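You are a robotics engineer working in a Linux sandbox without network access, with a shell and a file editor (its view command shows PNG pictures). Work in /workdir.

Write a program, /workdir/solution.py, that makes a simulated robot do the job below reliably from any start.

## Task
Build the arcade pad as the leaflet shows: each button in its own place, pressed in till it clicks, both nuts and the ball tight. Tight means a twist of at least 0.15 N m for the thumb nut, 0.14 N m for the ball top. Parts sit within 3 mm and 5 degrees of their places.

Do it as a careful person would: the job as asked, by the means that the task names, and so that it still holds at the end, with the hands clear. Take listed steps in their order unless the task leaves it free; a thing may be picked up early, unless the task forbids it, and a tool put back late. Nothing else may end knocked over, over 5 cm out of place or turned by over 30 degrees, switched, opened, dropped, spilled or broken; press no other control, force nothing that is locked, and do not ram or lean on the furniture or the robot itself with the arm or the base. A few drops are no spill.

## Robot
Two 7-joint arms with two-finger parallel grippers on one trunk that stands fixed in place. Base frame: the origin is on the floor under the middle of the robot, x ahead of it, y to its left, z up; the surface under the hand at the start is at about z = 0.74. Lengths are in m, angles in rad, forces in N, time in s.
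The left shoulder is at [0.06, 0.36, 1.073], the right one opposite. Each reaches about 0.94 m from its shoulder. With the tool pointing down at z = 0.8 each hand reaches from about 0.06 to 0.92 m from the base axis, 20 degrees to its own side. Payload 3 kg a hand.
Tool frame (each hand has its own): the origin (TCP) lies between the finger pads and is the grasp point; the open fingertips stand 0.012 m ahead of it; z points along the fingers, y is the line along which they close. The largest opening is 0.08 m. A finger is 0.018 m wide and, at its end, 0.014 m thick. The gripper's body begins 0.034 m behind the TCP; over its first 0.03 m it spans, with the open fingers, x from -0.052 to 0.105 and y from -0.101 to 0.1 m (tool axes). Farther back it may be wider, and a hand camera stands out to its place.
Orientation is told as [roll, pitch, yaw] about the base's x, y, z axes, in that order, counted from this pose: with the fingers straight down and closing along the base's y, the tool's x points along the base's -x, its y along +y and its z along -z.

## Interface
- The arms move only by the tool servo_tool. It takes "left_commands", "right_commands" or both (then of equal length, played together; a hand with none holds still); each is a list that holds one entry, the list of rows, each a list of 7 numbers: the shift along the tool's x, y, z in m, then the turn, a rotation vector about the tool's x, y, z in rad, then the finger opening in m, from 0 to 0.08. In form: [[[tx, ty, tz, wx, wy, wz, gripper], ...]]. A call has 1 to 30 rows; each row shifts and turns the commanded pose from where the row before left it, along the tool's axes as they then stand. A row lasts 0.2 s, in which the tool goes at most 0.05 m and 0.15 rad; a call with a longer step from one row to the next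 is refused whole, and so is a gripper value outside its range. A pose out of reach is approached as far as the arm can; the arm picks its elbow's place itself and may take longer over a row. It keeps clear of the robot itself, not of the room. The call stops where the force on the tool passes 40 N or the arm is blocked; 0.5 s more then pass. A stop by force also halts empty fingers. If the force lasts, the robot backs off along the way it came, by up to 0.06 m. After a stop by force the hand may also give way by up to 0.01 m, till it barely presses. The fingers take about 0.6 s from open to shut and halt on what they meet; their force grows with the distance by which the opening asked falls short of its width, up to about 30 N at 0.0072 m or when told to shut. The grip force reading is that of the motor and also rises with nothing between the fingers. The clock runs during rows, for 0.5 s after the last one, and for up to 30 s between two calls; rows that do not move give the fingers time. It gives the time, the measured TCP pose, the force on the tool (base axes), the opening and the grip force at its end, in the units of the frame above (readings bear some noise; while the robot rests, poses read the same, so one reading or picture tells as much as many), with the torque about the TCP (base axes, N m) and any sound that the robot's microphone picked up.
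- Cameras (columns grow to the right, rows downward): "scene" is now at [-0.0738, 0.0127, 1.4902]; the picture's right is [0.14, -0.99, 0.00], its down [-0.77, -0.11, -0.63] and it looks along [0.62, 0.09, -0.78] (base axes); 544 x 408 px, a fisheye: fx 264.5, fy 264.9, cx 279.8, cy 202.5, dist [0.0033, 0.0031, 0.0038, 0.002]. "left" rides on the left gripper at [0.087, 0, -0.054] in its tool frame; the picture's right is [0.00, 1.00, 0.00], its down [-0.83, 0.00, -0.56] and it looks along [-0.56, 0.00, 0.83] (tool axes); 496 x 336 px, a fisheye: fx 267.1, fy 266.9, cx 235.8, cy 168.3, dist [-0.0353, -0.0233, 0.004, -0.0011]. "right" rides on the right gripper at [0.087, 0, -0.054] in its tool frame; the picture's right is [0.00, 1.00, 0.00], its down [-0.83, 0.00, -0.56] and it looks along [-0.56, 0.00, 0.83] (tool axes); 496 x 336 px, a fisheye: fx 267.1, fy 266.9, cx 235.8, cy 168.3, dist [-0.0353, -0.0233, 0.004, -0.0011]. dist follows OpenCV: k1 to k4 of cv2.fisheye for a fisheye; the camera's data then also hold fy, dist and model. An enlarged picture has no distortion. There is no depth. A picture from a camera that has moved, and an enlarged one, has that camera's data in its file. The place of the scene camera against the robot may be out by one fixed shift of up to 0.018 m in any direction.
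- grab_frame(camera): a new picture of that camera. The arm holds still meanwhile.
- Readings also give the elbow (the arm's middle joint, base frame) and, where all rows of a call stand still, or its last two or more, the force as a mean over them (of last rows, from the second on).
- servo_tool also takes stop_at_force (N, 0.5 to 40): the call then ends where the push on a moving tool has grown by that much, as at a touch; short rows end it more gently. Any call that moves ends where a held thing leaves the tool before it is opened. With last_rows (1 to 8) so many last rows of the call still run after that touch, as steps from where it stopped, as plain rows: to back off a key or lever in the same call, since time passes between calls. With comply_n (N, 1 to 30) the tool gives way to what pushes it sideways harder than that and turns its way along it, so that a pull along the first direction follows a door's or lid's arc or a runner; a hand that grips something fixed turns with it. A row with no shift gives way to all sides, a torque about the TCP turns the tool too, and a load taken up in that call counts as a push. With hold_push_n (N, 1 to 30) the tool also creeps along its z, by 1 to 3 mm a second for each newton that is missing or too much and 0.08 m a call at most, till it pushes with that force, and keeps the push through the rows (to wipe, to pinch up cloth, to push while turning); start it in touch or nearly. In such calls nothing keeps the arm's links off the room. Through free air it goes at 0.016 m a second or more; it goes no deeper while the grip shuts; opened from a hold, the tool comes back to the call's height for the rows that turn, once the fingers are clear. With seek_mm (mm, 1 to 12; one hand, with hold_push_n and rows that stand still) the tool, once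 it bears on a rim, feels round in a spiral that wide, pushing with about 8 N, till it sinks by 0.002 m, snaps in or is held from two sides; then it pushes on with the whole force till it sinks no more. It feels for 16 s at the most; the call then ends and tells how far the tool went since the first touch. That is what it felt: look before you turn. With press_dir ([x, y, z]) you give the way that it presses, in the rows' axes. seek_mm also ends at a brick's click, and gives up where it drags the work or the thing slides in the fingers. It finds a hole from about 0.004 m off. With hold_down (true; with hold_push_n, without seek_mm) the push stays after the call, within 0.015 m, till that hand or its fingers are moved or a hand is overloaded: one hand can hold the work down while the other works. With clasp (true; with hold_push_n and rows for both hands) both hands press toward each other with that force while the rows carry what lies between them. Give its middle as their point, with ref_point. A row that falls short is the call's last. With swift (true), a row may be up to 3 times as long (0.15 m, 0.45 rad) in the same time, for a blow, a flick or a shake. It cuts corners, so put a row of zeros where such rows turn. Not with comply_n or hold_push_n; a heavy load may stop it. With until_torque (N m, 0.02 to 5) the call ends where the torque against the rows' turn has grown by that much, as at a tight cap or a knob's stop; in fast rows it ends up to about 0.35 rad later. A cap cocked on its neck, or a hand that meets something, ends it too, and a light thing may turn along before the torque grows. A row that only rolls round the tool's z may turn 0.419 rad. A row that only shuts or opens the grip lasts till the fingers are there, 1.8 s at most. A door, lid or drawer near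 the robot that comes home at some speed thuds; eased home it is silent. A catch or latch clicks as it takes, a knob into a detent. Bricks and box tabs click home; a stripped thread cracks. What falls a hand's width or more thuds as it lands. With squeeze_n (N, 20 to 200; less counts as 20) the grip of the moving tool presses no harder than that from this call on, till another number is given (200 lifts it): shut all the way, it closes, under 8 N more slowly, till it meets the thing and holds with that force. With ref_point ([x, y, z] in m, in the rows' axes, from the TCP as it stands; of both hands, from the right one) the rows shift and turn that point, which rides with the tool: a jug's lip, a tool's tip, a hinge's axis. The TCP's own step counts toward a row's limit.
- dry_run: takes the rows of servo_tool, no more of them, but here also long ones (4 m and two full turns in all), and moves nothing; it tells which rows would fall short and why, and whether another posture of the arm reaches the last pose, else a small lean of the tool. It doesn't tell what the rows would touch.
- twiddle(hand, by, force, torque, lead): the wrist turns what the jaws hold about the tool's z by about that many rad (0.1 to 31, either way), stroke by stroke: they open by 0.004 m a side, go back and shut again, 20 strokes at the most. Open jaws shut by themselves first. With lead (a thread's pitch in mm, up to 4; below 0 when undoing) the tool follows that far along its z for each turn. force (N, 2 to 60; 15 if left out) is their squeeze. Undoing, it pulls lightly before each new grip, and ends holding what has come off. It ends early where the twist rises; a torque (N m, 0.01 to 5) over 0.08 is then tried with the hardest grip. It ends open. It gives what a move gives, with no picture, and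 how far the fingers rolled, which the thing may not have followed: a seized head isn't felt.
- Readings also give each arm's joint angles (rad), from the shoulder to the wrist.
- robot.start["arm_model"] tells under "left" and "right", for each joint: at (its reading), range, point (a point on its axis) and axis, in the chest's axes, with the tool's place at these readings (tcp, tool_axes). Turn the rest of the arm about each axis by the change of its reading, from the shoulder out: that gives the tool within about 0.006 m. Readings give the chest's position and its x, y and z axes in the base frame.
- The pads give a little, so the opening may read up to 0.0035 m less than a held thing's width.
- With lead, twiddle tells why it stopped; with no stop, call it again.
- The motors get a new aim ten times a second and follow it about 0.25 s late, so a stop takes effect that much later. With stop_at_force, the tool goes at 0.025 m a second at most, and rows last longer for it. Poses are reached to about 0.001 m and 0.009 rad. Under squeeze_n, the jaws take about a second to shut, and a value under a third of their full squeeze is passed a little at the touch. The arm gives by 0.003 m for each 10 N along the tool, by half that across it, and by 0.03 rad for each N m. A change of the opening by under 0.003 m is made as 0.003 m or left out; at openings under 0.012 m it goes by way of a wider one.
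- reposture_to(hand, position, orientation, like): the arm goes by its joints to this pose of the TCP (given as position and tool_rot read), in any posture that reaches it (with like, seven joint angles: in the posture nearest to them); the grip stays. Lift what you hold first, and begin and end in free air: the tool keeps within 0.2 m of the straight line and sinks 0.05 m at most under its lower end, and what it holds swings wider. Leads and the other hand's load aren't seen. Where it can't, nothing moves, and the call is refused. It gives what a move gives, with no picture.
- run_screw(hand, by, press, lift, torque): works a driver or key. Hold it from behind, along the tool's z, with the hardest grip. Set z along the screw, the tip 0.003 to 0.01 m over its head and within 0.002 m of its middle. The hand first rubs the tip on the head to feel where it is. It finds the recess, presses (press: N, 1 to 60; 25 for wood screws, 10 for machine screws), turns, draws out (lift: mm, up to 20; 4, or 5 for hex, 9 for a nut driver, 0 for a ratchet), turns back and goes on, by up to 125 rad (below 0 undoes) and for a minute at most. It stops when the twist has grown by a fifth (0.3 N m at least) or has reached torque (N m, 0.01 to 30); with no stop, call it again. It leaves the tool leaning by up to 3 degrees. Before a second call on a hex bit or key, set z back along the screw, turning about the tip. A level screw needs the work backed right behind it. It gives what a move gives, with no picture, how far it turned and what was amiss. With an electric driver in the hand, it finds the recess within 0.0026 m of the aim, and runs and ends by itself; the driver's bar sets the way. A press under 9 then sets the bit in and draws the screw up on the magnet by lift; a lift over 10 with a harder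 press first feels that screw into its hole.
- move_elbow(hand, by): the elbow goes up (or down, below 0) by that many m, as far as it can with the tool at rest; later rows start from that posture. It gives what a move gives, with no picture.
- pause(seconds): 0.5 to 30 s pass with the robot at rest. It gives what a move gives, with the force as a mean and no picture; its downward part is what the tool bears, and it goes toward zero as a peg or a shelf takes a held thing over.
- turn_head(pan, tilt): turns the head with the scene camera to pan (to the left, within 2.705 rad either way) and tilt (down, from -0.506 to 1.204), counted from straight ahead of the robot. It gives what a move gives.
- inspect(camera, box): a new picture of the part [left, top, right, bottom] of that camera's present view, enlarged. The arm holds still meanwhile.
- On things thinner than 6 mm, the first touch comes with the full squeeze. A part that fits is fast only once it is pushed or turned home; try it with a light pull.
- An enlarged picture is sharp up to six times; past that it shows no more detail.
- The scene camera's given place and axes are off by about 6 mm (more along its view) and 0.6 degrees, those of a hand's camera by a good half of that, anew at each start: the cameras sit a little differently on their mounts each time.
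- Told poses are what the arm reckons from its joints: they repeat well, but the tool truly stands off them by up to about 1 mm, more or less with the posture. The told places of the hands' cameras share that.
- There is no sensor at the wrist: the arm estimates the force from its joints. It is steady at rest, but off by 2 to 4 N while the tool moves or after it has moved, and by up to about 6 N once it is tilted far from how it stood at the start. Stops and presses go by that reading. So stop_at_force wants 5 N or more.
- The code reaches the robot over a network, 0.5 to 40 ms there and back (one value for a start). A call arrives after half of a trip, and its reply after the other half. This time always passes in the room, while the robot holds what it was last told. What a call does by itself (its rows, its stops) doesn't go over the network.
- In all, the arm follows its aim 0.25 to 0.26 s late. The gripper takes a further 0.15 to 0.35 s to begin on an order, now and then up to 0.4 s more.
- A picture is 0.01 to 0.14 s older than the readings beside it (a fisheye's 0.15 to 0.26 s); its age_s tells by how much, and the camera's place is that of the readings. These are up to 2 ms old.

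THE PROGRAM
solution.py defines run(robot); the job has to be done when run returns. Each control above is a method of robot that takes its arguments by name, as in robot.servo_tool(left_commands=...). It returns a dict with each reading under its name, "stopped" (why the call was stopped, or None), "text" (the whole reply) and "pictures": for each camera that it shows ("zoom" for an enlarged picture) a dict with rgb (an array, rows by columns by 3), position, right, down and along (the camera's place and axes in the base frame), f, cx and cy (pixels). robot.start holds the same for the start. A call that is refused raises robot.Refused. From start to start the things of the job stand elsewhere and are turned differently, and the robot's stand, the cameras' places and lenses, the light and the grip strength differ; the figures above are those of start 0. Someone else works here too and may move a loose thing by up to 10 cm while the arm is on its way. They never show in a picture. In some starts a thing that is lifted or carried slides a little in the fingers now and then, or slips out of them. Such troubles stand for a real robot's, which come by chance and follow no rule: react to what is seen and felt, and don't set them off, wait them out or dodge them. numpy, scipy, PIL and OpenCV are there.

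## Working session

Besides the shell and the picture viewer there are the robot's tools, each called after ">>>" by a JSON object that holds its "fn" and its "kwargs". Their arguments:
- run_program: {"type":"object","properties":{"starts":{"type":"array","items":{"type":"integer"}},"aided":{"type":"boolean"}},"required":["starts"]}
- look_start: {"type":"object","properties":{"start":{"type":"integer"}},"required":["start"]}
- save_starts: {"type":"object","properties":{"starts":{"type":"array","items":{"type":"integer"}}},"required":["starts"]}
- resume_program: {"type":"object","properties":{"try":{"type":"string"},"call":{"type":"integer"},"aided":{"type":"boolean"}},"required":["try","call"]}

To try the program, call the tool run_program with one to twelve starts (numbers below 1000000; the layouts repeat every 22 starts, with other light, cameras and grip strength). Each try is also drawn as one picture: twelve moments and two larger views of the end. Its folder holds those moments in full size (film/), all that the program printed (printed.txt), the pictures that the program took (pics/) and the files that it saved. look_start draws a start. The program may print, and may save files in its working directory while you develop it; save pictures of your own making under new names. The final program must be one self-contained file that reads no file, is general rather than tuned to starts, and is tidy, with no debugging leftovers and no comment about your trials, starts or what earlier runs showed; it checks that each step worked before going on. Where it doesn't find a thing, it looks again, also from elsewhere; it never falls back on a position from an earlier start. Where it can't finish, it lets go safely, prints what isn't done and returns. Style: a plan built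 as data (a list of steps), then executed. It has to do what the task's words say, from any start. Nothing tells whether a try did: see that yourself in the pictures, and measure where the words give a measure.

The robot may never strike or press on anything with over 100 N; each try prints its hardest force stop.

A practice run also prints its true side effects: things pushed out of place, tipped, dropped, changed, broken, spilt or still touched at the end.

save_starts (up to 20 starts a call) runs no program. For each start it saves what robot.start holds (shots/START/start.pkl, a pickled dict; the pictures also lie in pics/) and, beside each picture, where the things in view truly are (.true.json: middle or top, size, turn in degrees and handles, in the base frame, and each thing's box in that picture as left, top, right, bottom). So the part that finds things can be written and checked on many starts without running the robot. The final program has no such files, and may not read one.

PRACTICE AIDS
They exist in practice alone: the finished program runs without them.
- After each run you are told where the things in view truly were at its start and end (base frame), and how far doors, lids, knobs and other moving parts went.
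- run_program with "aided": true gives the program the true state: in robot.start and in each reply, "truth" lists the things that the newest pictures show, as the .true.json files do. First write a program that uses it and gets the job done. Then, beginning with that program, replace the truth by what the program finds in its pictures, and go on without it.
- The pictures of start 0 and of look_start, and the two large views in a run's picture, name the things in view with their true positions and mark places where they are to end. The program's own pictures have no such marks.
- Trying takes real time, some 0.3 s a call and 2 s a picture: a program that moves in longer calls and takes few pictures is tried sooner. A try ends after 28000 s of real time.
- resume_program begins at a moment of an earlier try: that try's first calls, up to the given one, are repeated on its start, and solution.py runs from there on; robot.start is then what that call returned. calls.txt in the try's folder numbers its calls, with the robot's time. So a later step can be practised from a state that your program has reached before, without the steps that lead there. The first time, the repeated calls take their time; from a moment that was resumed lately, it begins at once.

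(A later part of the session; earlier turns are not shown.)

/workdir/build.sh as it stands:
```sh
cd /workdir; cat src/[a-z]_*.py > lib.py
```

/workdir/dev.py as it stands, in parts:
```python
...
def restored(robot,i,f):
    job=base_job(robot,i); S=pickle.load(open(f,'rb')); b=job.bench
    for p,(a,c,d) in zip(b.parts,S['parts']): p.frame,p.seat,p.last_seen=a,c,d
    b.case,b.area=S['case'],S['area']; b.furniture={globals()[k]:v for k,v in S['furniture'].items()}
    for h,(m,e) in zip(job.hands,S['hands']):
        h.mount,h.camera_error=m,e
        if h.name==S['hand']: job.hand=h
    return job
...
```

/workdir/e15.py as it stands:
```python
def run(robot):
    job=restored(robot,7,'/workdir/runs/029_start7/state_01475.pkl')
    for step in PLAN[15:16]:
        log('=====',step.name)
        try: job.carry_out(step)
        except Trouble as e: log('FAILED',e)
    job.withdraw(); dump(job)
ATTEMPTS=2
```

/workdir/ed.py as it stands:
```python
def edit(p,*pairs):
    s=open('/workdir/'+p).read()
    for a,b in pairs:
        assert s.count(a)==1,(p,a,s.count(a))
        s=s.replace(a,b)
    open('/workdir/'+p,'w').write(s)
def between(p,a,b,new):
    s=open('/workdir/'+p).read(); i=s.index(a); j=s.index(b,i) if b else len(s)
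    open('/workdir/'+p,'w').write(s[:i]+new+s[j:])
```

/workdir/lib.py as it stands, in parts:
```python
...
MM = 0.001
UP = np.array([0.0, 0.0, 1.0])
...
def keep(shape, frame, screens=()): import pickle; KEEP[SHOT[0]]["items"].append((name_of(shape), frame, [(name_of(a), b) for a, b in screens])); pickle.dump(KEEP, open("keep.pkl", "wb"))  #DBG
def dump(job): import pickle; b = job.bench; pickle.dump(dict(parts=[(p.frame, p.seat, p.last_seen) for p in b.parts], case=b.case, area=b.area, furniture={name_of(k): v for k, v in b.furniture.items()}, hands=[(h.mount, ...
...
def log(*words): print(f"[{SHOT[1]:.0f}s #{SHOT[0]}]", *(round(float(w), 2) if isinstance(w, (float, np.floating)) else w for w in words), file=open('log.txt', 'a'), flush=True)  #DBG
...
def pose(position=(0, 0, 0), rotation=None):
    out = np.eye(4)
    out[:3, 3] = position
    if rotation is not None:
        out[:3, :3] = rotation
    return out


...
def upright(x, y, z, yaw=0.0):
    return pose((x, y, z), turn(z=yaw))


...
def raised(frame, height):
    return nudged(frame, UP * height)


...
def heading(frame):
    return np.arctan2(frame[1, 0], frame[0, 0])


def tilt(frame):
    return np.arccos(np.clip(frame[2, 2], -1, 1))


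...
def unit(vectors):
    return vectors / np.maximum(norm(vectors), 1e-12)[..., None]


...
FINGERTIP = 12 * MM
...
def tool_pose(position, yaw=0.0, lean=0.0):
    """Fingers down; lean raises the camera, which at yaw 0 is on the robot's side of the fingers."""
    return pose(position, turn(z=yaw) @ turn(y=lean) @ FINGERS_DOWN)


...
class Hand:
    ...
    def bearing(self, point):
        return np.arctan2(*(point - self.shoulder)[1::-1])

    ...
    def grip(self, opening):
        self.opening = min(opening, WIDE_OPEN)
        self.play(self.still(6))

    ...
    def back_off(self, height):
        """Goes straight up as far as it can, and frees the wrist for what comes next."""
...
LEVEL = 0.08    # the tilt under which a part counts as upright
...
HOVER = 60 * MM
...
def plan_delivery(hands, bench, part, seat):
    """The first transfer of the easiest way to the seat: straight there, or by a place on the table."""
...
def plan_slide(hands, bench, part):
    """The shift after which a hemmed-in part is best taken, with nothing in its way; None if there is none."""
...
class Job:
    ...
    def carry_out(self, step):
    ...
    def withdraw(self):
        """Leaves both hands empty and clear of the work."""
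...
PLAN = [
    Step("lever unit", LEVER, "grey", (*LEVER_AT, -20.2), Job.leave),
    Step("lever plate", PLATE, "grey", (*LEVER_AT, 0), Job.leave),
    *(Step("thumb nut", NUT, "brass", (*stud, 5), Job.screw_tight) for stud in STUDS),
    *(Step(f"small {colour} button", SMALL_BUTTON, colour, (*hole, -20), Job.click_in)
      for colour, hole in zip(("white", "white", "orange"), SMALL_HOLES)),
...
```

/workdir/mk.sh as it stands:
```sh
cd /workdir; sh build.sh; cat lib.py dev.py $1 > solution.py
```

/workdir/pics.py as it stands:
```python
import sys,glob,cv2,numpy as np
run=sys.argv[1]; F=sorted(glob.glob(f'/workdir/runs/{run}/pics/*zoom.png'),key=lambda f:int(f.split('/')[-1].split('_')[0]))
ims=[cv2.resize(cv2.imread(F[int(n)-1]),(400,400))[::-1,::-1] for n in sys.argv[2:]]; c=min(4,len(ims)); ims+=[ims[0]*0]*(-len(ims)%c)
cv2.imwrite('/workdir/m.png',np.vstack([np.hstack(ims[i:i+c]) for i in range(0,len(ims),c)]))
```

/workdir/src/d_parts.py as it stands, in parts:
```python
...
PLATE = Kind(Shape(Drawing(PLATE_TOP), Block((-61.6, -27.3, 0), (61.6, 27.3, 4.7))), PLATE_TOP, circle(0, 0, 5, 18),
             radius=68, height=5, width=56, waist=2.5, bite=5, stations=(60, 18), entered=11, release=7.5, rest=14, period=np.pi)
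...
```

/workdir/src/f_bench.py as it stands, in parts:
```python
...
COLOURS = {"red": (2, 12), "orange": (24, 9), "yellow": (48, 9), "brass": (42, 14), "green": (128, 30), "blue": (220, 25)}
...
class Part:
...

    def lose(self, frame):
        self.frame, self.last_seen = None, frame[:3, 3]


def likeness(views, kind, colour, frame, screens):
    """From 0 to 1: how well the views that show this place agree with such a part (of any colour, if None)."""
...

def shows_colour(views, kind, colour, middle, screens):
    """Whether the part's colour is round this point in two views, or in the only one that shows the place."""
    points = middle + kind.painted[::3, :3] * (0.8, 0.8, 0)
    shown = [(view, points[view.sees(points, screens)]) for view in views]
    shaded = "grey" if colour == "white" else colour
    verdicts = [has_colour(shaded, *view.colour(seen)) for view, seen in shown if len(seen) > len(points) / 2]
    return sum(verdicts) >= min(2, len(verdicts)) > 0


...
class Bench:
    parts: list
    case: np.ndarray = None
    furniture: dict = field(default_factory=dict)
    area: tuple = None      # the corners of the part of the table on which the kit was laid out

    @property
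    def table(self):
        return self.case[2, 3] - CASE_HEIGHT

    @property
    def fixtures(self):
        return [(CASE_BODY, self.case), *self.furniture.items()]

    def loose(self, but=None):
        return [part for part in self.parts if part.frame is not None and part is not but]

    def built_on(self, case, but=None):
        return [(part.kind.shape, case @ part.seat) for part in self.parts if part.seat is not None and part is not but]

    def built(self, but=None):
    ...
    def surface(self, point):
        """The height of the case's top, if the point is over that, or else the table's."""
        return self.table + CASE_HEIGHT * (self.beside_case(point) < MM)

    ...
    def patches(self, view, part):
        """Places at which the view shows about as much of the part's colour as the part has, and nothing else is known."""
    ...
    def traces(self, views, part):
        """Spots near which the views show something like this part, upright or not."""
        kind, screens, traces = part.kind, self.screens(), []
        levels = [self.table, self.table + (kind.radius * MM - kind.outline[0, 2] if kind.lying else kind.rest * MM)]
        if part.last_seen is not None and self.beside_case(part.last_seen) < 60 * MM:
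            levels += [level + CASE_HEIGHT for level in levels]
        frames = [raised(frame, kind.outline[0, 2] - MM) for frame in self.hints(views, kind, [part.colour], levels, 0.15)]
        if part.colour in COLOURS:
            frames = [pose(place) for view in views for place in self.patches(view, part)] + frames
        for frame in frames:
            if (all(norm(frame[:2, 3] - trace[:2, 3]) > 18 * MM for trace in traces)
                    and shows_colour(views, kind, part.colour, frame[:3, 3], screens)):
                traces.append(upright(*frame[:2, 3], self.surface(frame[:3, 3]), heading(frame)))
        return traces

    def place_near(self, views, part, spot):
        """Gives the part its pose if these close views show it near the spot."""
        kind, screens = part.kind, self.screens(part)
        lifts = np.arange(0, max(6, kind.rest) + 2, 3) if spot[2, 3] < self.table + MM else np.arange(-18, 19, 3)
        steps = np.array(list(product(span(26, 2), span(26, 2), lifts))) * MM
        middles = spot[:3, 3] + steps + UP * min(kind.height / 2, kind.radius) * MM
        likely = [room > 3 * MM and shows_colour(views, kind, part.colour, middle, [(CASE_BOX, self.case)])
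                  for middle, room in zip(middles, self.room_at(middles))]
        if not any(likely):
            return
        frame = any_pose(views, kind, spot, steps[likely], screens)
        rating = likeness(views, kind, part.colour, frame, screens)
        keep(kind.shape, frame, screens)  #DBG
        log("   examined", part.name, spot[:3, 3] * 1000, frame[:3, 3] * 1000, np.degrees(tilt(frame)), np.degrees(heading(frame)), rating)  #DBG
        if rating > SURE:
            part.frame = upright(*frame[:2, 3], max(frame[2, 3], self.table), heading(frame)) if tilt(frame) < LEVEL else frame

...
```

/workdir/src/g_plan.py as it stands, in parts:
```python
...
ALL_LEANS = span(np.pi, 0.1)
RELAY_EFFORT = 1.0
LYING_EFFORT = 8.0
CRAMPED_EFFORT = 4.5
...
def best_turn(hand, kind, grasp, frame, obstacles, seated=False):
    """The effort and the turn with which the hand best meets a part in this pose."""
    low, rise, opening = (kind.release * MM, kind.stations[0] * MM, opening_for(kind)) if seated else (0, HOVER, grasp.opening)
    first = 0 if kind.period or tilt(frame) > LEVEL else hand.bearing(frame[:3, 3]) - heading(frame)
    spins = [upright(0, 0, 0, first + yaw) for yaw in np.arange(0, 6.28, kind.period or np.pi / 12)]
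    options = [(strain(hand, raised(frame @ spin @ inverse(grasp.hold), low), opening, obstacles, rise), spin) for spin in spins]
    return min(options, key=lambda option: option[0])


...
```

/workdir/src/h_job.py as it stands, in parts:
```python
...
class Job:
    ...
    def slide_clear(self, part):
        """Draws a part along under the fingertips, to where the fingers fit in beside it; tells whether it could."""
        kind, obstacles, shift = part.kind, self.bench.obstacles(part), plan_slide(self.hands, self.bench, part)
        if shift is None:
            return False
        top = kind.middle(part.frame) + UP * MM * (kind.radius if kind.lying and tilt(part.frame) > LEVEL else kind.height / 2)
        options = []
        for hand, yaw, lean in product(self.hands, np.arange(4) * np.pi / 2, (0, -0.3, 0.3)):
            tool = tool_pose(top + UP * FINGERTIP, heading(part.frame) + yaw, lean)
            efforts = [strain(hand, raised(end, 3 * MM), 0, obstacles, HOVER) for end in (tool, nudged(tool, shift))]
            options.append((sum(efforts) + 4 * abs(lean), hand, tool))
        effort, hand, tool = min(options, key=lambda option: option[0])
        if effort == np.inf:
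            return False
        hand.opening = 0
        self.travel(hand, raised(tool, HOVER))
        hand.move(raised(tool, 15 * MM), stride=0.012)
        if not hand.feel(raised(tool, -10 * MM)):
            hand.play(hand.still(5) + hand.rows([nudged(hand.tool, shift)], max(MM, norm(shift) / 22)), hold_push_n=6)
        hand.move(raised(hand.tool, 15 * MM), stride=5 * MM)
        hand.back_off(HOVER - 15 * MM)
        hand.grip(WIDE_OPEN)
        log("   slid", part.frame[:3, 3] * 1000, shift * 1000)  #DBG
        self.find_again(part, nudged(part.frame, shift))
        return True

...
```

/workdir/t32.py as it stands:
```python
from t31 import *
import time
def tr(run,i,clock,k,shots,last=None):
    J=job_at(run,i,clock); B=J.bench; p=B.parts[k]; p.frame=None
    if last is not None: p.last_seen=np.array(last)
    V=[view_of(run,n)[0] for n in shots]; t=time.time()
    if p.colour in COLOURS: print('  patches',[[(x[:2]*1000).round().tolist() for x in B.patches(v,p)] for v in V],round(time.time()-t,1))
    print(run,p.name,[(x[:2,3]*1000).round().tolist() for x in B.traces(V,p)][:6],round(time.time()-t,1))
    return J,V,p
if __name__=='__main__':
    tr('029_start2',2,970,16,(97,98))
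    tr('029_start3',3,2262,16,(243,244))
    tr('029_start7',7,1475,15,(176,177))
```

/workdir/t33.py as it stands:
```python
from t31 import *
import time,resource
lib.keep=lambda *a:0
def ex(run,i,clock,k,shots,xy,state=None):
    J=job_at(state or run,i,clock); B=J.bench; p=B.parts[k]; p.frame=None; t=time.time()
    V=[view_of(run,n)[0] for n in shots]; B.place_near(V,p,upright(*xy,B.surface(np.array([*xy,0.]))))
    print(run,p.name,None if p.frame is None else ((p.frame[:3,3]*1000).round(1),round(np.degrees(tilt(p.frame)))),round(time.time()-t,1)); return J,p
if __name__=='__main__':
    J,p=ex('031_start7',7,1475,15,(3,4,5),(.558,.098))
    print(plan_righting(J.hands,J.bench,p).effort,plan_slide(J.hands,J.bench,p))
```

>>> {"fn": "resume_program", "kwargs": {"try": "029_start7", "call": 629}}

```text
start 7: the program ran to its end; ended at 1629 s after 42 calls; force stops 0; side effects: none; picture: runs/032_start7/film.png
truly, at the start (base frame, m): lever unit middle [0.534, 0.37, 0.774], turned -41.0 degrees; lever plate middle [0.617, 0.212, 0.756], turned -86.0 degrees; shaft sleeve middle [0.497, 0.039, 0.759], turned 99.0 degrees; dust washer middle [0.733, 0.354, 0.761], turned -100.0 degrees; thumb nut middle [0.671, 0.482, 0.748], turned -108.0 degrees; thumb nut middle [0.602, 0.357, 0.748], turned 150.0 degrees; ball top middle [0.72, 0.175, 0.756], turned -70.0 degrees; large red pushbutton middle [0.816, -0.287, 0.755], turned -39.0 degrees; large red pushbutton middle [0.522, -0.288, 0.755], turned -94.0 degrees; large yellow pushbutton middle [0.894, -0.187, 0.755], turned 19.0 degrees; large yellow pushbutton middle [0.66, -0.286, 0.755], turned 51.0 degrees; large green pushbutton middle [0.758, -0.254, 0.755], turned 88.0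 degrees; large green pushbutton middle [0.748, -0.413, 0.755], turned -159.0 degrees; large blue pushbutton middle [0.584, -0.286, 0.755], turned -175.0 degrees; large blue pushbutton middle [0.671, -0.382, 0.755], turned -116.0 degrees; small white pushbutton middle [0.513, -0.222, 0.755], turned 123.0 degrees
truly, at the end (base frame, m): lever unit middle [0.666, 0.065, 0.806], turned -90.0 degrees; lever plate middle [0.665, 0.066, 0.794], turned -90.0 degrees; shaft sleeve middle [0.559, 0.098, 0.747], turned 7.0 degrees; dust washer middle [0.733, 0.354, 0.761], turned -100.0 degrees; thumb nut middle [0.712, 0.066, 0.805], turned -142.0 degrees; thumb nut middle [0.613, 0.347, 0.751], turned -135.0 degrees; ball top middle [0.499, 0.323, 0.756], turned 15.0 degrees; large red pushbutton middle [0.816, -0.287, 0.755], turned -39.0 degrees; large red pushbutton middle [0.522, -0.288, 0.755], turned -94.0 degrees; large yellow pushbutton middle [0.643, -0.074, 0.787], turned 29.0 degrees; large yellow pushbutton middle [0.66, -0.297, 0.756], turned 9.0 degrees; large green pushbutton middle [0.758, -0.254, 0.755], turned 88.0 degrees; large green pushbutton middle [0.748, -0.413, 0.755], turned -159.0 degrees; large blue pushbutton middle [0.584, -0.286, 0.755], turned -175.0 degrees; large blue pushbutton middle [0.671, -0.382, 0.755], turned -116.0 degrees; small white pushbutton middle [0.513, -0.222, 0.755], turned 123.0 degrees
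```

```bash
cd /workdir && grep -av "elbow\|  case\|  load\|  off" runs/032_start7/log.txt | cut -c1-150 | head -30
```

```text
[1475s #0] ===== shaft sleeve
[1494s #2]    traces shaft sleeve [[558.0, 99.0, 740.0], [699.0, 172.0, 740.0], [519.0, -264.0, 740.0], [561.0, 117.0, 740.0]] [0.5  0.04 0.74]
[1515s #5]    examined shaft sleeve [557.69  98.82 739.82] [561.14  79.39 746.04] 91.8 -83.59 0.93
[1515s #5] ball top left effort 1.86 lean 0.0 from [0.72 0.18] relay
[1550s #6]    pick [-0.11 -0.81 -0.61 -0.   -0.    0.  ] 0.97
[1559s #6]    grip 32.9 [ 0.   -0.6  -0.09 -0.05 -5.   -3.44]
[1571s #7]    down [ 1.11  0.9  -0.38  1.98 -0.16  1.2 ] 0.0
[1575s #7] TROUBLE no hand can bring the shaft sleeve to its place
[1600s #7] TROUBLE no hand can bring the shaft sleeve to its place
[1600s #7] FAILED no hand can bring the shaft sleeve to its place
```

```bash
cd /workdir && cat > /tmp/p4.py <<'E'
from ed import *
edit('src/h_job.py',
('''        for hand, yaw, lean in product(self.hands, np.arange(4) * np.pi / 2, (0, -0.3, 0.3)):
            tool = tool_pose(top + UP * FINGERTIP, heading(part.frame) + yaw, lean)
''','''        for hand, yaw, (lean, aside) in product(self.hands, np.arange(4) * np.pi / 2, ((0, 0), (0, 4), (-0.3, 0), (0.3, 0))):
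            tool = tool_pose(top + unit(shift) * aside * MM, heading(part.frame) + yaw, lean) @ pose(-UP * FINGERTIP)
'''),
('''            options.append((sum(efforts) + 4 * abs(lean), hand, tool))
''','''            options.append((sum(efforts) + 4 * abs(lean) + 0.3 * aside, hand, tool))
'''),
('''raised(end, 3 * MM), 0, obstacles''','''raised(end, 4 * MM), 0, obstacles'''))
E
PYTHONPATH=. python3 /tmp/p4.py; sh mk.sh e15.py
```

```text
(no output)
```

>>> {"fn": "resume_program", "kwargs": {"try": "029_start7", "call": 629}}

```text
start 7: the program ran to its end; ended at 2816 s after 370 calls; force stops 0; side effects: none; picture: runs/033_start7/film.png
truly, at the start (base frame, m): lever unit middle [0.534, 0.37, 0.774], turned -41.0 degrees; lever plate middle [0.617, 0.212, 0.756], turned -86.0 degrees; shaft sleeve middle [0.497, 0.039, 0.759], turned 99.0 degrees; dust washer middle [0.733, 0.354, 0.761], turned -100.0 degrees; thumb nut middle [0.671, 0.482, 0.748], turned -108.0 degrees; thumb nut middle [0.602, 0.357, 0.748], turned 150.0 degrees; ball top middle [0.72, 0.175, 0.756], turned -70.0 degrees; large red pushbutton middle [0.816, -0.287, 0.755], turned -39.0 degrees; large red pushbutton middle [0.522, -0.288, 0.755], turned -94.0 degrees; large yellow pushbutton middle [0.894, -0.187, 0.755], turned 19.0 degrees; large yellow pushbutton middle [0.66, -0.286, 0.755], turned 51.0 degrees; large green pushbutton middle [0.758, -0.254, 0.755], turned 88.0 degrees; large green pushbutton middle [0.748, -0.413, 0.755], turned -159.0 degrees; large blue pushbutton middle [0.584, -0.286, 0.755], turned -175.0 degrees; large blue pushbutton middle [0.671, -0.382, 0.755], turned -116.0 degrees; small white pushbutton middle [0.513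, -0.222, 0.755], turned 123.0 degrees
truly, at the end (base frame, m): lever unit middle [0.666, 0.065, 0.806], turned -90.0 degrees; lever plate middle [0.665, 0.066, 0.794], turned -90.0 degrees; shaft sleeve middle [0.509, 0.108, 0.747], turned -174.0 degrees; dust washer middle [0.733, 0.354, 0.761], turned -100.0 degrees; thumb nut middle [0.712, 0.066, 0.805], turned -142.0 degrees; thumb nut middle [0.613, 0.347, 0.751], turned -135.0 degrees; ball top middle [0.72, 0.175, 0.756], turned -70.0 degrees; large red pushbutton middle [0.816, -0.287, 0.755], turned -39.0 degrees; large red pushbutton middle [0.522, -0.288, 0.755], turned -94.0 degrees; large yellow pushbutton middle [0.643, -0.074, 0.787], turned 29.0 degrees; large yellow pushbutton middle [0.66, -0.297, 0.756], turned 9.0 degrees; large green pushbutton middle [0.758, -0.254, 0.755], turned 88.0 degrees; large green pushbutton middle [0.748, -0.413, 0.755], turned -159.0 degrees; large blue pushbutton middle [0.584, -0.286, 0.755], turned -175.0 degrees; large blue pushbutton middle [0.671, -0.382, 0.755], turned -116.0 degrees; small white pushbutton middle [0.513, -0.222, 0.755], turned 123.0 degrees
```

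```bash
cd /workdir && grep -av "elbow\|  case\|  load\|  off" runs/033_start7/log.txt | cut -c1-150 | head -30
```

```text
[1475s #0] ===== shaft sleeve
[1494s #2]    traces shaft sleeve [[558.0, 99.0, 740.0], [699.0, 172.0, 740.0], [519.0, -264.0, 740.0]] [0.5  0.04 0.74]
[1515s #5]    examined shaft sleeve [557.77  98.74 739.82] [556.85 117.13 746.07] 88.63 -83.43 0.96
[1562s #5]    short left [3.9 1.1 3.6 0.  0.  0. ] [0.606, 0.527, -0.059, 2.276, 0.082, 0.335, 0.595] []
[1566s #5]    slid [556.85 117.13 746.07] [-44.24  -5.1    0.  ]
[1581s #8]    examined shaft sleeve [514.78  93.16 739.82] [548.01 112.12 749.  ] 57.07 -113.46 0.5
[1601s #10]    traces shaft sleeve [[551.0, 97.0, 740.0], [825.0, 198.0, 740.0], [622.0, -26.0, 791.0], [633.0, -104.0, 791.0], [555.0, 117.0, 740.0],
[1621s #13]    examined shaft sleeve [551.2   96.73 739.82] [549.56 116.06 745.38] 88.45 -84.12 0.92
[1675s #13]    slid [549.56 116.06 745.38] [-36.21  -3.73   0.  ]
[1690s #16]    examined shaft sleeve [515.3   93.44 739.82] [533.7  113.82 745.82] 89.71 -83.56 0.98
[1742s #16]    short left [ 1.1  -0.6   3.6  -7.16 -7.86 -0.04] [0.698, 0.503, -0.143, 2.271, 0.176, 0.377, 0.524] []
[1747s #16]    slid [533.7  113.82 745.82] [-22.19  -2.51   0.  ]
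[1761s #19]    examined shaft sleeve [513.64  92.44 739.82] [523.22 112.54 746.08] 89.6 -83.37 0.97
[1812s #19]    short left [1.5 0.  4.3 0.  0.  0. ] [0.75, 0.51, -0.187, 2.269, 0.246, 0.379, 0.471] []
[1817s #19]    slid [523.22 112.54 746.08] [-11.12  -1.29   0.  ]
[1831s #22]    examined shaft sleeve [514.29  92.38 739.82] [519.88 111.79 745.77] 89.97 -83.38 0.97
[1882s #22]    short left [ 1.2  -2.3   3.8   0.05 -9.06 -2.  ] [0.808, 0.506, -0.248, 2.283, 0.339, 0.384, 0.393] []
[1887s #22]    slid [519.88 111.79 745.77] [-8.78  6.95  0.  ]
[1901s #25]    examined shaft sleeve [513.29  99.88 739.82] [515.37 117.57 745.68] 90.21 96.56 0.97
[1950s #25]    short left [ 1.9 -0.3  4.   0.   0.   0. ] [0.883, 0.522, -0.312, 2.269, 0.407, 0.401, 0.346] []
[1954s #25]    slid [515.37 117.57 745.68] [-2.98 -0.34  0.  ]
[1969s #28]    examined shaft sleeve [514.56  98.36 739.82] [519.79  79.76 745.85] 90.47 -83.32 0.95
[2023s #28]    slid [519.79  79.76 745.85] [-2.98 -0.35  0.  ]
[2037s #31]    examined shaft sleeve [514.6   98.28 739.82] [520.    79.55 745.85] 90.74 -83.17 0.94
[2087s #31]    short left [ 1.1 -1.9  3.8  0.   0.   0. ] [1.007, 0.541, -0.424, 2.276, 0.539, 0.414, 0.258] []
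[2092s #31]    slid [520.    79.55 745.85] [-5.29  4.16  0.  ]
[2106s #34]    examined shaft sleeve [512.44 102.58 739.82] [511.8  121.06 745.9 ] 90.02 96.8 0.98
[2156s #34]    short left [ 2.  -2.1  3.8  0.   0.   0. ] [0.93, 0.522, -0.356, 2.288, 0.466, 0.391, 0.304] []
[2161s #34]    slid [511.8  121.06 745.9 ] [-2.36  1.86  0.  ]
[2176s #37]    examined shaft sleeve [511.69 104.05 739.82] [510.38 121.57 745.52] 88.57 -83.29 0.97
```

```bash
cd /workdir && cat > /tmp/p5.py <<'E'
from ed import *
edit('src/g_plan.py',
('''    first = 0 if kind.period or tilt(frame) > LEVEL else hand.bearing(frame[:3, 3]) - heading(frame)
    spins = [upright(0, 0, 0, first + yaw) for yaw in np.arange(0, 6.28, kind.period or np.pi / 12)]
''','''    yaws = np.arange(0, 6.28, kind.period or np.pi / 12)
    if not kind.period:
        yaws = np.r_[yaws, SLIGHT_ROLLS] if tilt(frame) > LEVEL else yaws + hand.bearing(frame[:3, 3]) - heading(frame)
    spins = [upright(0, 0, 0, yaw) for yaw in yaws]
'''),
('''RELAY_EFFORT = 1.0
''','''SLIGHT_ROLLS = (-0.09, 0.09, np.pi - 0.09, np.pi + 0.09)
RELAY_EFFORT = 1.0
'''))
E
PYTHONPATH=. python3 /tmp/p5.py; sh mk.sh e15.py; python3 t33.py
```

```text
031_start7 shaft sleeve (array([556.6, 117.2, 746. ]), 89) 6.1
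inf [-0.044 -0.005  0.   ]
```

>>> {"fn": "resume_program", "kwargs": {"try": "029_start7", "call": 629}}

```text
start 7: the program ran to its end; ended at 1977 s after 167 calls; force stops 0; side effects: none; picture: runs/034_start7/film.png
truly, at the start (base frame, m): lever unit middle [0.534, 0.37, 0.774], turned -41.0 degrees; lever plate middle [0.617, 0.212, 0.756], turned -86.0 degrees; shaft sleeve middle [0.497, 0.039, 0.759], turned 99.0 degrees; dust washer middle [0.733, 0.354, 0.761], turned -100.0 degrees; thumb nut middle [0.671, 0.482, 0.748], turned -108.0 degrees; thumb nut middle [0.602, 0.357, 0.748], turned 150.0 degrees; ball top middle [0.72, 0.175, 0.756], turned -70.0 degrees; large red pushbutton middle [0.816, -0.287, 0.755], turned -39.0 degrees; large red pushbutton middle [0.522, -0.288, 0.755], turned -94.0 degrees; large yellow pushbutton middle [0.894, -0.187, 0.755], turned 19.0 degrees; large yellow pushbutton middle [0.66, -0.286, 0.755], turned 51.0 degrees; large green pushbutton middle [0.758, -0.254, 0.755], turned 88.0 degrees; large green pushbutton middle [0.748, -0.413, 0.755], turned -159.0 degrees; large blue pushbutton middle [0.584, -0.286, 0.755], turned -175.0 degrees; large blue pushbutton middle [0.671, -0.382, 0.755], turned -116.0 degrees; small white pushbutton middle [0.513, -0.222, 0.755], turned 123.0 degrees
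truly, at the end (base frame, m): lever unit middle [0.666, 0.066, 0.806], turned -90.0 degrees; lever plate middle [0.665, 0.066, 0.794], turned -90.0 degrees; shaft sleeve middle [0.666, 0.066, 0.811], turned 88.0 degrees; dust washer middle [0.733, 0.354, 0.761], turned -100.0 degrees; thumb nut middle [0.712, 0.066, 0.805], turned -142.0 degrees; thumb nut middle [0.613, 0.347, 0.751], turned -135.0 degrees; ball top middle [0.72, 0.175, 0.756], turned -70.0 degrees; large red pushbutton middle [0.816, -0.287, 0.755], turned -39.0 degrees; large red pushbutton middle [0.522, -0.288, 0.755], turned -94.0 degrees; large yellow pushbutton middle [0.643, -0.074, 0.787], turned 29.0 degrees; large yellow pushbutton middle [0.66, -0.297, 0.756], turned 9.0 degrees; large green pushbutton middle [0.758, -0.254, 0.755], turned 88.0 degrees; large green pushbutton middle [0.748, -0.413, 0.755], turned -159.0 degrees; large blue pushbutton middle [0.584, -0.286, 0.755], turned -175.0 degrees; large blue pushbutton middle [0.671, -0.382, 0.755], turned -116.0 degrees; small white pushbutton middle [0.513, -0.222, 0.755], turned 123.0 degrees
```

```bash
cd /workdir && grep -av "elbow\|  case\|  load\|  off" runs/034_start7/log.txt | cut -c1-150 | head -30
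```

```text
[1475s #0] ===== shaft sleeve
[1494s #2]    traces shaft sleeve [[558.0, 99.0, 740.0], [699.0, 172.0, 740.0], [519.0, -264.0, 740.0], [561.0, 117.0, 740.0]] [0.5  0.04 0.74]
[1515s #5]    examined shaft sleeve [557.83  98.96 739.82] [561.08  79.41 746.52] 91.16 -83.52 0.94
[1563s #5]    short left [ 3.    0.3   4.1   0.   -9.06  2.  ] [0.599, 0.529, -0.054, 2.271, 0.08, 0.344, 0.586] []
[1567s #5]    slid [561.08  79.41 746.52] [-44.25  -5.03   0.  ]
[1582s #8]    examined shaft sleeve [514.68  93.25 739.82] [546.3  112.66 748.94] 61.09 -108.42 0.5
[1601s #10]    traces shaft sleeve [[549.0, 96.0, 740.0], [826.0, 196.0, 740.0], [628.0, -141.0, 791.0], [618.0, -27.0, 791.0], [640.0, -98.0, 791.0]]
[1620s #13]    examined shaft sleeve [549.45  96.48 739.82] [547.62 115.95 745.78] 88.36 -83.72 0.94
[1670s #13]    short left [3.  0.2 3.9 0.  0.  0. ] [0.614, 0.529, -0.066, 2.272, 0.096, 0.339, 0.576] []
[1674s #13]    slid [547.62 115.95 745.78] [-36.18  -3.98   0.  ]
[1689s #16]    examined shaft sleeve [513.51  93.09 739.82] [534.13 113.55 745.95] 89.86 -83.3 0.97
[1743s #16]    slid [534.13 113.55 745.95] [-22.18  -2.61   0.  ]
[1758s #19]    examined shaft sleeve [514.17  92.07 739.82] [524.98 112.32 745.96] 89.89 -83.26 0.97
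[1758s #19] shaft sleeve right effort 18.35 lean 1.6 from [0.52 0.11] relay
[1783s #20]    pick [-0.68  1.44  0.   -0.   -0.    1.67] 0.9
[1792s #20]    grip 12.4 [-0.17  0.24  0.14 -0.14  1.03  3.47]
[1806s #21]    down [-0.35 -0.53 -0.35 -3.2  -0.88  1.43] 90.0
[1826s #24]    examined shaft sleeve [ 647.1  -448.18  739.82] [ 626.65 -446.71  746.98] 89.88 -8.28 0.93
[1826s #24] shaft sleeve right effort 7.01 lean 1.1 from [ 0.63 -0.45] relay
[1860s #25]    pick [-0.19 -0.26 -0.23  0.    0.    0.5 ] 0.93
[1869s #25]    grip 12.4 [ 0.06  0.    0.19  4.46 -0.29  0.13]
[1889s #26]    down [ 0.94 -1.53  0.1  -1.12 -1.71 -5.88] 0.0
[1910s #29]    examined shaft sleeve [ 648.39 -449.14  739.82] [ 647.71 -448.25  740.28] 0.0 -81.01 0.93
[1910s #29] shaft sleeve right effort 1.26 lean 0.0 from [ 0.65 -0.45] 
[1926s #30]    pick [-0.05 -0.1  -0.22  0.    0.    0.  ] 0.94
[1935s #30]    grip 13.6 [ 0.24  0.04  0.54 -1.98  0.29  5.99]
[1960s #34]    in (0, 0) 0.11 [-1.5 -1.4  3.5] 
[1964s #36]    seated shaft sleeve [ 0.33  0.13  0.73 -0.12  1.56 -0.  ] 0.98 185
[1975s #36]    short right [ 3.2  -1.3   1.   -1.98  7.01  6.99] [0.225, -0.44, -0.606, 2.498, -0.283, 1.025, -0.18] []
```

```bash
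cd /workdir; sed -n '/===== lever plate/,/===== thumb/p' runs/029_start10/log.txt | grep -av "elbow\|short" | cut -c1-170 | head -14; python3 pics.py 029_start10 29 30 31 32 33 34 35 36
```

```text
[147s #25] ===== lever plate
[170s #25]    slid [674.39 380.76 753.34] [ 0.7  11.18  0.  ]
[185s #28]    examined lever plate [675.09 391.94 739.6 ] [675.81 391.26 752.76] 0.44 176.38 0.97
[185s #28] lever plate left effort 5.3 lean 0.0 from [0.68 0.39] 
[199s #29]    pick [-0.15  0.19  0.42  0.    0.    0.47] 0.94
[208s #29]    grip 55.4 [ 0.14 -0.05  0.02  2.12  1.87  1.67]
[212s #29] DROP lever plate [672.9 359.8 885.2]
[216s #29] TROUBLE the left hand let go for practice
[231s #31]    traces lever plate [[804.0, 95.0, 740.0], [673.0, 426.0, 740.0], [702.0, 429.0, 740.0], [805.0, 189.0, 740.0], [799.0, 209.0, 740.0], [868.0, 281.0, 740.0],
[253s #34]    examined lever plate [803.68  94.86 739.6 ] [796.73  98.45 754.11] 11.88 88.78 0.26
[277s #37]    examined lever plate [673.18 426.36 739.6 ] [668.66 432.26 749.23] 15.59 173.76 0.24
[301s #40]    examined lever plate [701.68 429.36 739.6 ] [675.09 433.82 745.94] 13.11 170.57 0.24
[326s #44]    traces lever plate [[676.0, 434.0, 740.0], [805.0, 92.0, 740.0], [406.0, 156.0, 740.0], [805.0, 177.0, 740.0], [657.0, 441.0, 740.0], [465.0, 330.0, 740.0],
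[351s #47]    examined lever plate [676.18 433.86 739.6 ] [698.43 431.17 745.35] 11.84 170.2 0.26
```

View /workdir/m.png

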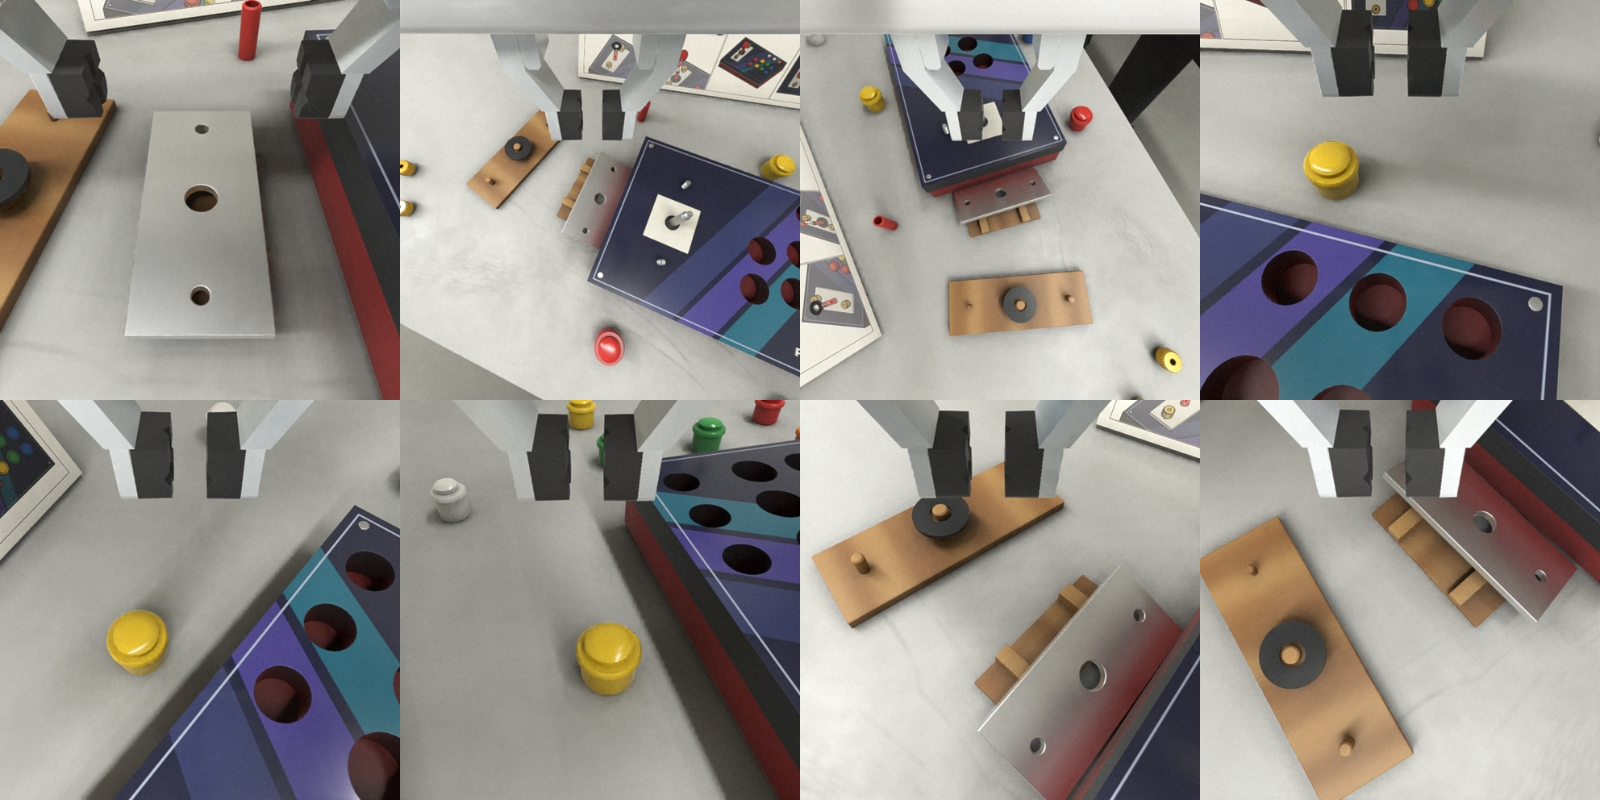

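```bash
cd /workdir && cat > /tmp/p6.py <<'E'
from ed import *
edit('src/f_bench.py',
('''        if part.colour in COLOURS:
            frames = [pose(place) for view in views for place in self.patches(view, part)] + frames
''','''        if part.colour in COLOURS:
            frames = [pose(place) for view in views for place in self.patches(view, part)] + frames
        if kind.rest and part.last_seen is not None:
            frames.insert(1, upright(*part.last_seen[:2], self.surface(part.last_seen) + kind.rest * MM))
'''))
E
PYTHONPATH=. python3 /tmp/p6.py; sh build.sh; cat > t34.py <<'E'
from t33 import *
from t32 import tr
lib.log=lambda *a:print(*[np.round(x,2) if not isinstance(x,str) else x for x in a])
tr('029_start10',10,216,1,(30,31))
J,p=ex('029_start10',10,216,1,(35,36,37),(.673,.360))
if p.frame is not None: print(plan_delivery(J.hands,J.bench,p,J.bench.case@pose((0,.095,0))).effort,plan_slide(J.hands,J.bench,p))
E
python3 t34.py; grep -n " 21[5-7]\." runs/029_start10/calls.txt
```

```text
029_start10 lever plate [[804.0, 95.0], [673.0, 426.0], [702.0, 429.0], [805.0, 189.0], [799.0, 209.0], [868.0, 281.0]] 3.8
   examined lever plate [673.  360.  739.6] [669.5  363.79 757.92] 24.58 -1.17 0.58
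029_start10 lever plate None 5.0
107:107 215.5 s servo_tool
108:108 216.7 s servo_tool
```

```bash
cd /workdir && cat > /tmp/p7.py <<'E'
from ed import *
edit('src/f_bench.py',
('''    points = middle + kind.painted[::3, :3] * (0.8, 0.8, 0)
''','''    if colour == "grey":    # bare metal mirrors any colour
        return True
    points = middle + kind.painted[::3, :3] * (0.8, 0.8, 0)
'''))
E
PYTHONPATH=. python3 /tmp/p7.py; sh build.sh; python3 t34.py; cat > e16.py <<'E'
def run(robot):
    job=restored(robot,10,'/workdir/runs/029_start10/state_00216.pkl'); job.bench.parts[1].lose(job.hand.tool); job.hand.grip(.07); job.hand.back_off(HOVER)
    for step in PLAN[1:2]:
        log('=====',step.name)
        try: job.carry_out(step)
        except Trouble as e: log('FAILED',e)
    job.withdraw(); dump(job)
ATTEMPTS=2
E
sh mk.sh e16.py
```

```text
029_start10 lever plate [[670.0, 359.0], [676.0, 391.0], [804.0, 95.0], [673.0, 426.0], [627.0, 359.0], [702.0, 429.0]] 3.4
   examined lever plate [673.  360.  739.6] [668.13 357.53 751.3 ] 23.75 -1.07 0.0
029_start10 lever plate None 3.6
```

>>> {"fn": "resume_program", "kwargs": {"try": "029_start10", "call": 107}}

```text
start 10: the program crashed; ended at 216 s after 0 calls; force stops 0; side effects: none; picture: runs/035_start10/film.png
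truly, at the start (base frame, m): lever unit middle [0.525, 0.417, 0.774], turned -60.0 degrees; lever plate middle [0.675, 0.381, 0.756], turned -93.0 degrees; shaft sleeve middle [0.823, 0.348, 0.759], turned 169.0 degrees; dust washer middle [0.692, 0.493, 0.761], turned -104.0 degrees; thumb nut middle [0.604, 0.636, 0.748], turned 97.0 degrees; thumb nut middle [0.553, 0.601, 0.748], turned 155.0 degrees; ball top middle [0.489, 0.673, 0.756], turned -55.0 degrees; large red pushbutton middle [0.529, -0.146, 0.755], turned 175.0 degrees; large red pushbutton middle [0.514, 0.28, 0.755], turned 82.0 degrees; large yellow pushbutton middle [0.745, -0.193, 0.755], turned 4.0 degrees; large yellow pushbutton middle [0.81, 0.14, 0.755], turned -98.0 degrees; large green pushbutton middle [0.737, -0.091, 0.755], turned -53.0 degrees; large green pushbutton middle [0.633, -0.095, 0.755], turned 75.0 degrees; large blue pushbutton middle [0.566, -0.297, 0.755], turned 36.0 degrees; large blue pushbutton middle [0.518, 0.08, 0.755], turned 24.0 degrees; small white pushbutton middle [0.804, -0.278, 0.755], turned -21.0 degrees
truly, at the end (base frame, m): lever unit middle [0.665, 0.265, 0.806], turned -91.0 degrees; lever plate middle [0.669, 0.357, 0.755], turned -90.0 degrees; shaft sleeve middle [0.823, 0.348, 0.759], turned 169.0 degrees; dust washer middle [0.692, 0.493, 0.761], turned -104.0 degrees; thumb nut middle [0.604, 0.636, 0.748], turned 97.0 degrees; thumb nut middle [0.553, 0.601, 0.748], turned 155.0 degrees; ball top middle [0.489, 0.673, 0.756], turned -55.0 degrees; large red pushbutton middle [0.529, -0.146, 0.755], turned 175.0 degrees; large red pushbutton middle [0.514, 0.28, 0.755], turned 82.0 degrees; large yellow pushbutton middle [0.745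, -0.193, 0.755], turned 4.0 degrees; large yellow pushbutton middle [0.81, 0.14, 0.755], turned -98.0 degrees; large green pushbutton middle [0.737, -0.091, 0.755], turned -53.0 degrees; large green pushbutton middle [0.633, -0.095, 0.755], turned 75.0 degrees; large blue pushbutton middle [0.566, -0.297, 0.755], turned 36.0 degrees; large blue pushbutton middle [0.518, 0.08, 0.755], turned 24.0 degrees; small white pushbutton middle [0.804, -0.278, 0.755], turned -21.0 degrees
Traceback (most recent call last):
  File "solution.py", line 1933, in run
    job=restored(robot,10,'/workdir/runs/029_start10/state_00216.pkl'); job.bench.parts[1].lose(job.hand.tool); job.hand.grip(.07); job.hand.back_off(HOVER)
  File "solution.py", line 1914, in restored
    job=base_job(robot,i); S=pickle.load(open(f,'rb')); b=job.bench
                                         ~~~~^^^^^^^^
FileNotFoundError: [Errno 2] No such file or directory: '/workdir/runs/029_start10/state_00216.pkl'
```

```bash
cd /workdir && grep -av "elbow\|  case\|  load\|  off\|short" runs/035_start10/log.txt | cut -c1-150 | head -30
```

```text
grep: runs/035_start10/log.txt: No such file or directory
```

```bash
cd /workdir && cat > /tmp/p8.py <<'E'
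from ed import *
edit('src/f_bench.py',
('''        rating = likeness(views, kind, part.colour, frame, screens)
        keep(''','''        rating = likeness(views, kind, None if part.mirrors else part.colour, frame, screens)
        keep('''),
('''    if colour == "grey":    # bare metal mirrors any colour
        return True
    points = middle + kind.painted[::3, :3] * (0.8, 0.8, 0)
''','''    if part.mirrors:
        return True
    points = middle + part.kind.painted[::3, :3] * (0.8, 0.8, 0)
'''),
('''def shows_colour(views, kind, colour, middle, screens):''','''def shows_colour(views, part, middle, screens):'''),
('''    shaded = "grey" if colour == "white" else colour
''','''    shaded = "grey" if part.colour == "white" else part.colour
'''),
('''shows_colour(views, kind, part.colour, frame[:3, 3], screens)''','''shows_colour(views, part, frame[:3, 3], screens)'''),
('''shows_colour(views, kind, part.colour, middle, [''','''shows_colour(views, part, middle, ['''),
('''    def lose(self, frame):
''','''    @property
    def mirrors(self):
        """Whether it is of bare metal, which takes on the colour of what is near."""
        return self.kind is PLATE

    def lose(self, frame):
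'''))
E
PYTHONPATH=. python3 /tmp/p8.py; sh build.sh; python3 t34.py; ls runs/029_start10/state_002*; sed -i 's/state_00216/state_00215/' e16.py; sh mk.sh e16.py
```

```text
029_start10 lever plate [[670.0, 359.0], [676.0, 391.0], [804.0, 95.0], [673.0, 426.0], [627.0, 359.0], [702.0, 429.0]] 3.4
   examined lever plate [673.  360.  739.6] [668.13 357.53 751.3 ] 23.75 -1.07 0.79
029_start10 lever plate (array([668.1, 357.5, 751.3]), 24) 4.0
inf [-0.085  0.088  0.   ]
runs/029_start10/state_00215.pkl
```

>>> {"fn": "resume_program", "kwargs": {"try": "029_start10", "call": 107}}

```text
start 10: the program ran to its end; ended at 448 s after 97 calls; force stops 0; side effects: none; picture: runs/036_start10/film.png
truly, at the start (base frame, m): lever unit middle [0.525, 0.417, 0.774], turned -60.0 degrees; lever plate middle [0.675, 0.381, 0.756], turned -93.0 degrees; shaft sleeve middle [0.823, 0.348, 0.759], turned 169.0 degrees; dust washer middle [0.692, 0.493, 0.761], turned -104.0 degrees; thumb nut middle [0.604, 0.636, 0.748], turned 97.0 degrees; thumb nut middle [0.553, 0.601, 0.748], turned 155.0 degrees; ball top middle [0.489, 0.673, 0.756], turned -55.0 degrees; large red pushbutton middle [0.529, -0.146, 0.755], turned 175.0 degrees; large red pushbutton middle [0.514, 0.28, 0.755], turned 82.0 degrees; large yellow pushbutton middle [0.745, -0.193, 0.755], turned 4.0 degrees; large yellow pushbutton middle [0.81, 0.14, 0.755], turned -98.0 degrees; large green pushbutton middle [0.737, -0.091, 0.755], turned -53.0 degrees; large green pushbutton middle [0.633, -0.095, 0.755], turned 75.0 degrees; large blue pushbutton middle [0.566, -0.297, 0.755], turned 36.0 degrees; large blue pushbutton middle [0.518, 0.08, 0.755], turned 24.0 degrees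; small white pushbutton middle [0.804, -0.278, 0.755], turned -21.0 degrees
truly, at the end (base frame, m): lever unit middle [0.665, 0.265, 0.806], turned -91.0 degrees; lever plate middle [0.665, 0.264, 0.794], turned -90.0 degrees; shaft sleeve middle [0.823, 0.348, 0.759], turned 169.0 degrees; dust washer middle [0.695, 0.509, 0.761], turned -113.0 degrees; thumb nut middle [0.604, 0.636, 0.748], turned 97.0 degrees; thumb nut middle [0.553, 0.601, 0.748], turned 155.0 degrees; ball top middle [0.489, 0.673, 0.756], turned -55.0 degrees; large red pushbutton middle [0.529, -0.146, 0.755], turned 175.0 degrees; large red pushbutton middle [0.514, 0.28, 0.755], turned 82.0 degrees; large yellow pushbutton middle [0.745, -0.193, 0.755], turned 4.0 degrees; large yellow pushbutton middle [0.81, 0.14, 0.755], turned -98.0 degrees; large green pushbutton middle [0.737, -0.091, 0.755], turned -53.0 degrees; large green pushbutton middle [0.633, -0.095, 0.755], turned 75.0 degrees; large blue pushbutton middle [0.566, -0.297, 0.755], turned 36.0 degrees; large blue pushbutton middle [0.518, 0.08, 0.755], turned 24.0 degrees; small white pushbutton middle [0.804, -0.278, 0.755], turned -21.0 degrees
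```

```bash
cd /workdir && grep -av "elbow\|  case\|  load\|  off\|short" runs/036_start10/log.txt | cut -c1-150 | head -30
```

```text
[220s #0] ===== lever plate
[231s #2]    traces lever plate [[670.0, 359.0, 740.0], [675.0, 434.0, 740.0], [624.0, 359.0, 740.0], [694.0, 423.0, 740.0], [723.0, 359.0, 740.0], [6
[255s #5]    examined lever plate [670.18 358.86 739.6 ] [668.09 357.88 751.94] 24.23 -1.02 0.79
[284s #5]    slid [668.09 357.88 751.94] [-84.71  87.79   0.  ]
[302s #8]    examined lever plate [583.32 444.65 739.6 ] [586.83 444.4  748.92] 19.31 -0.85 0.84
[334s #8]    slid [586.83 444.4  748.92] [-29.     0.43   0.  ]
[350s #11]    examined lever plate [557.82 444.   739.6 ] [558.68 443.35 747.57] 16.5 0.01 0.85
[381s #11]    slid [558.68 443.35 747.57] [-37.76 -37.76   0.  ]
[396s #14]    examined lever plate [520.92 404.87 739.6 ] [533.22 414.05 738.76] 0.0 0.5 0.96
[396s #14] lever plate left effort 6.55 lean 0.0 from [0.53 0.41] 
[408s #15]    pick [-0.19  0.07 -0.26 -0.    0.   -0.02] 0.9
[418s #15]    grip 55.0 [ 0.18 -0.42  0.45 -2.   -0.02  3.21]
[433s #19]    in (0, 0) 8.15 [-2.5  0.5 -0.5] 
[437s #21]    seated lever plate [-0.27 -0.35  1.26  2.39  8.87  3.79] 0.94 242
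```

```bash
cd /workdir && cat runs/0{16,17,18,19,20,28,29}*/log.txt runs/0{16,17,18}*/printed.txt 2>/dev/null | grep -a "TROUBLE" | grep -av practice | sed 's/.*TROUBLE//' | cut -c1-70 | sed 's/row [0-9]*/row/' | sort | uniq -c | sort -rn | head -24
```

```text
     30  the right hand fell short
     12  the ball top does not get tight
     11  the left hand fell short
     10  the dust washer is not to be seen
      7  the shaft sleeve is not to be seen
      6  the dust washer has been moved
      5  the lever plate is not to be seen
      5  no hand can bring the lever plate to its place
      3  the left hand stopped in row (left hand): the held thing left the t
      2  the thumb nut is not in its place
      2  the small white button has been moved
      1  the thumb nut is askew in the fingers
      1  the thumb nut does not go in
      1  the small white button is not between the fingers
      1  the small white button does not go in
      1  the small orange button is not between the fingers
      1  the small orange button has been moved
      1  the right hand stopped in row (right hand): the held thing left the
      1  the large yellow button has been moved
      1  the large red button has been moved
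      1  the large blue button stands proud of its place
```

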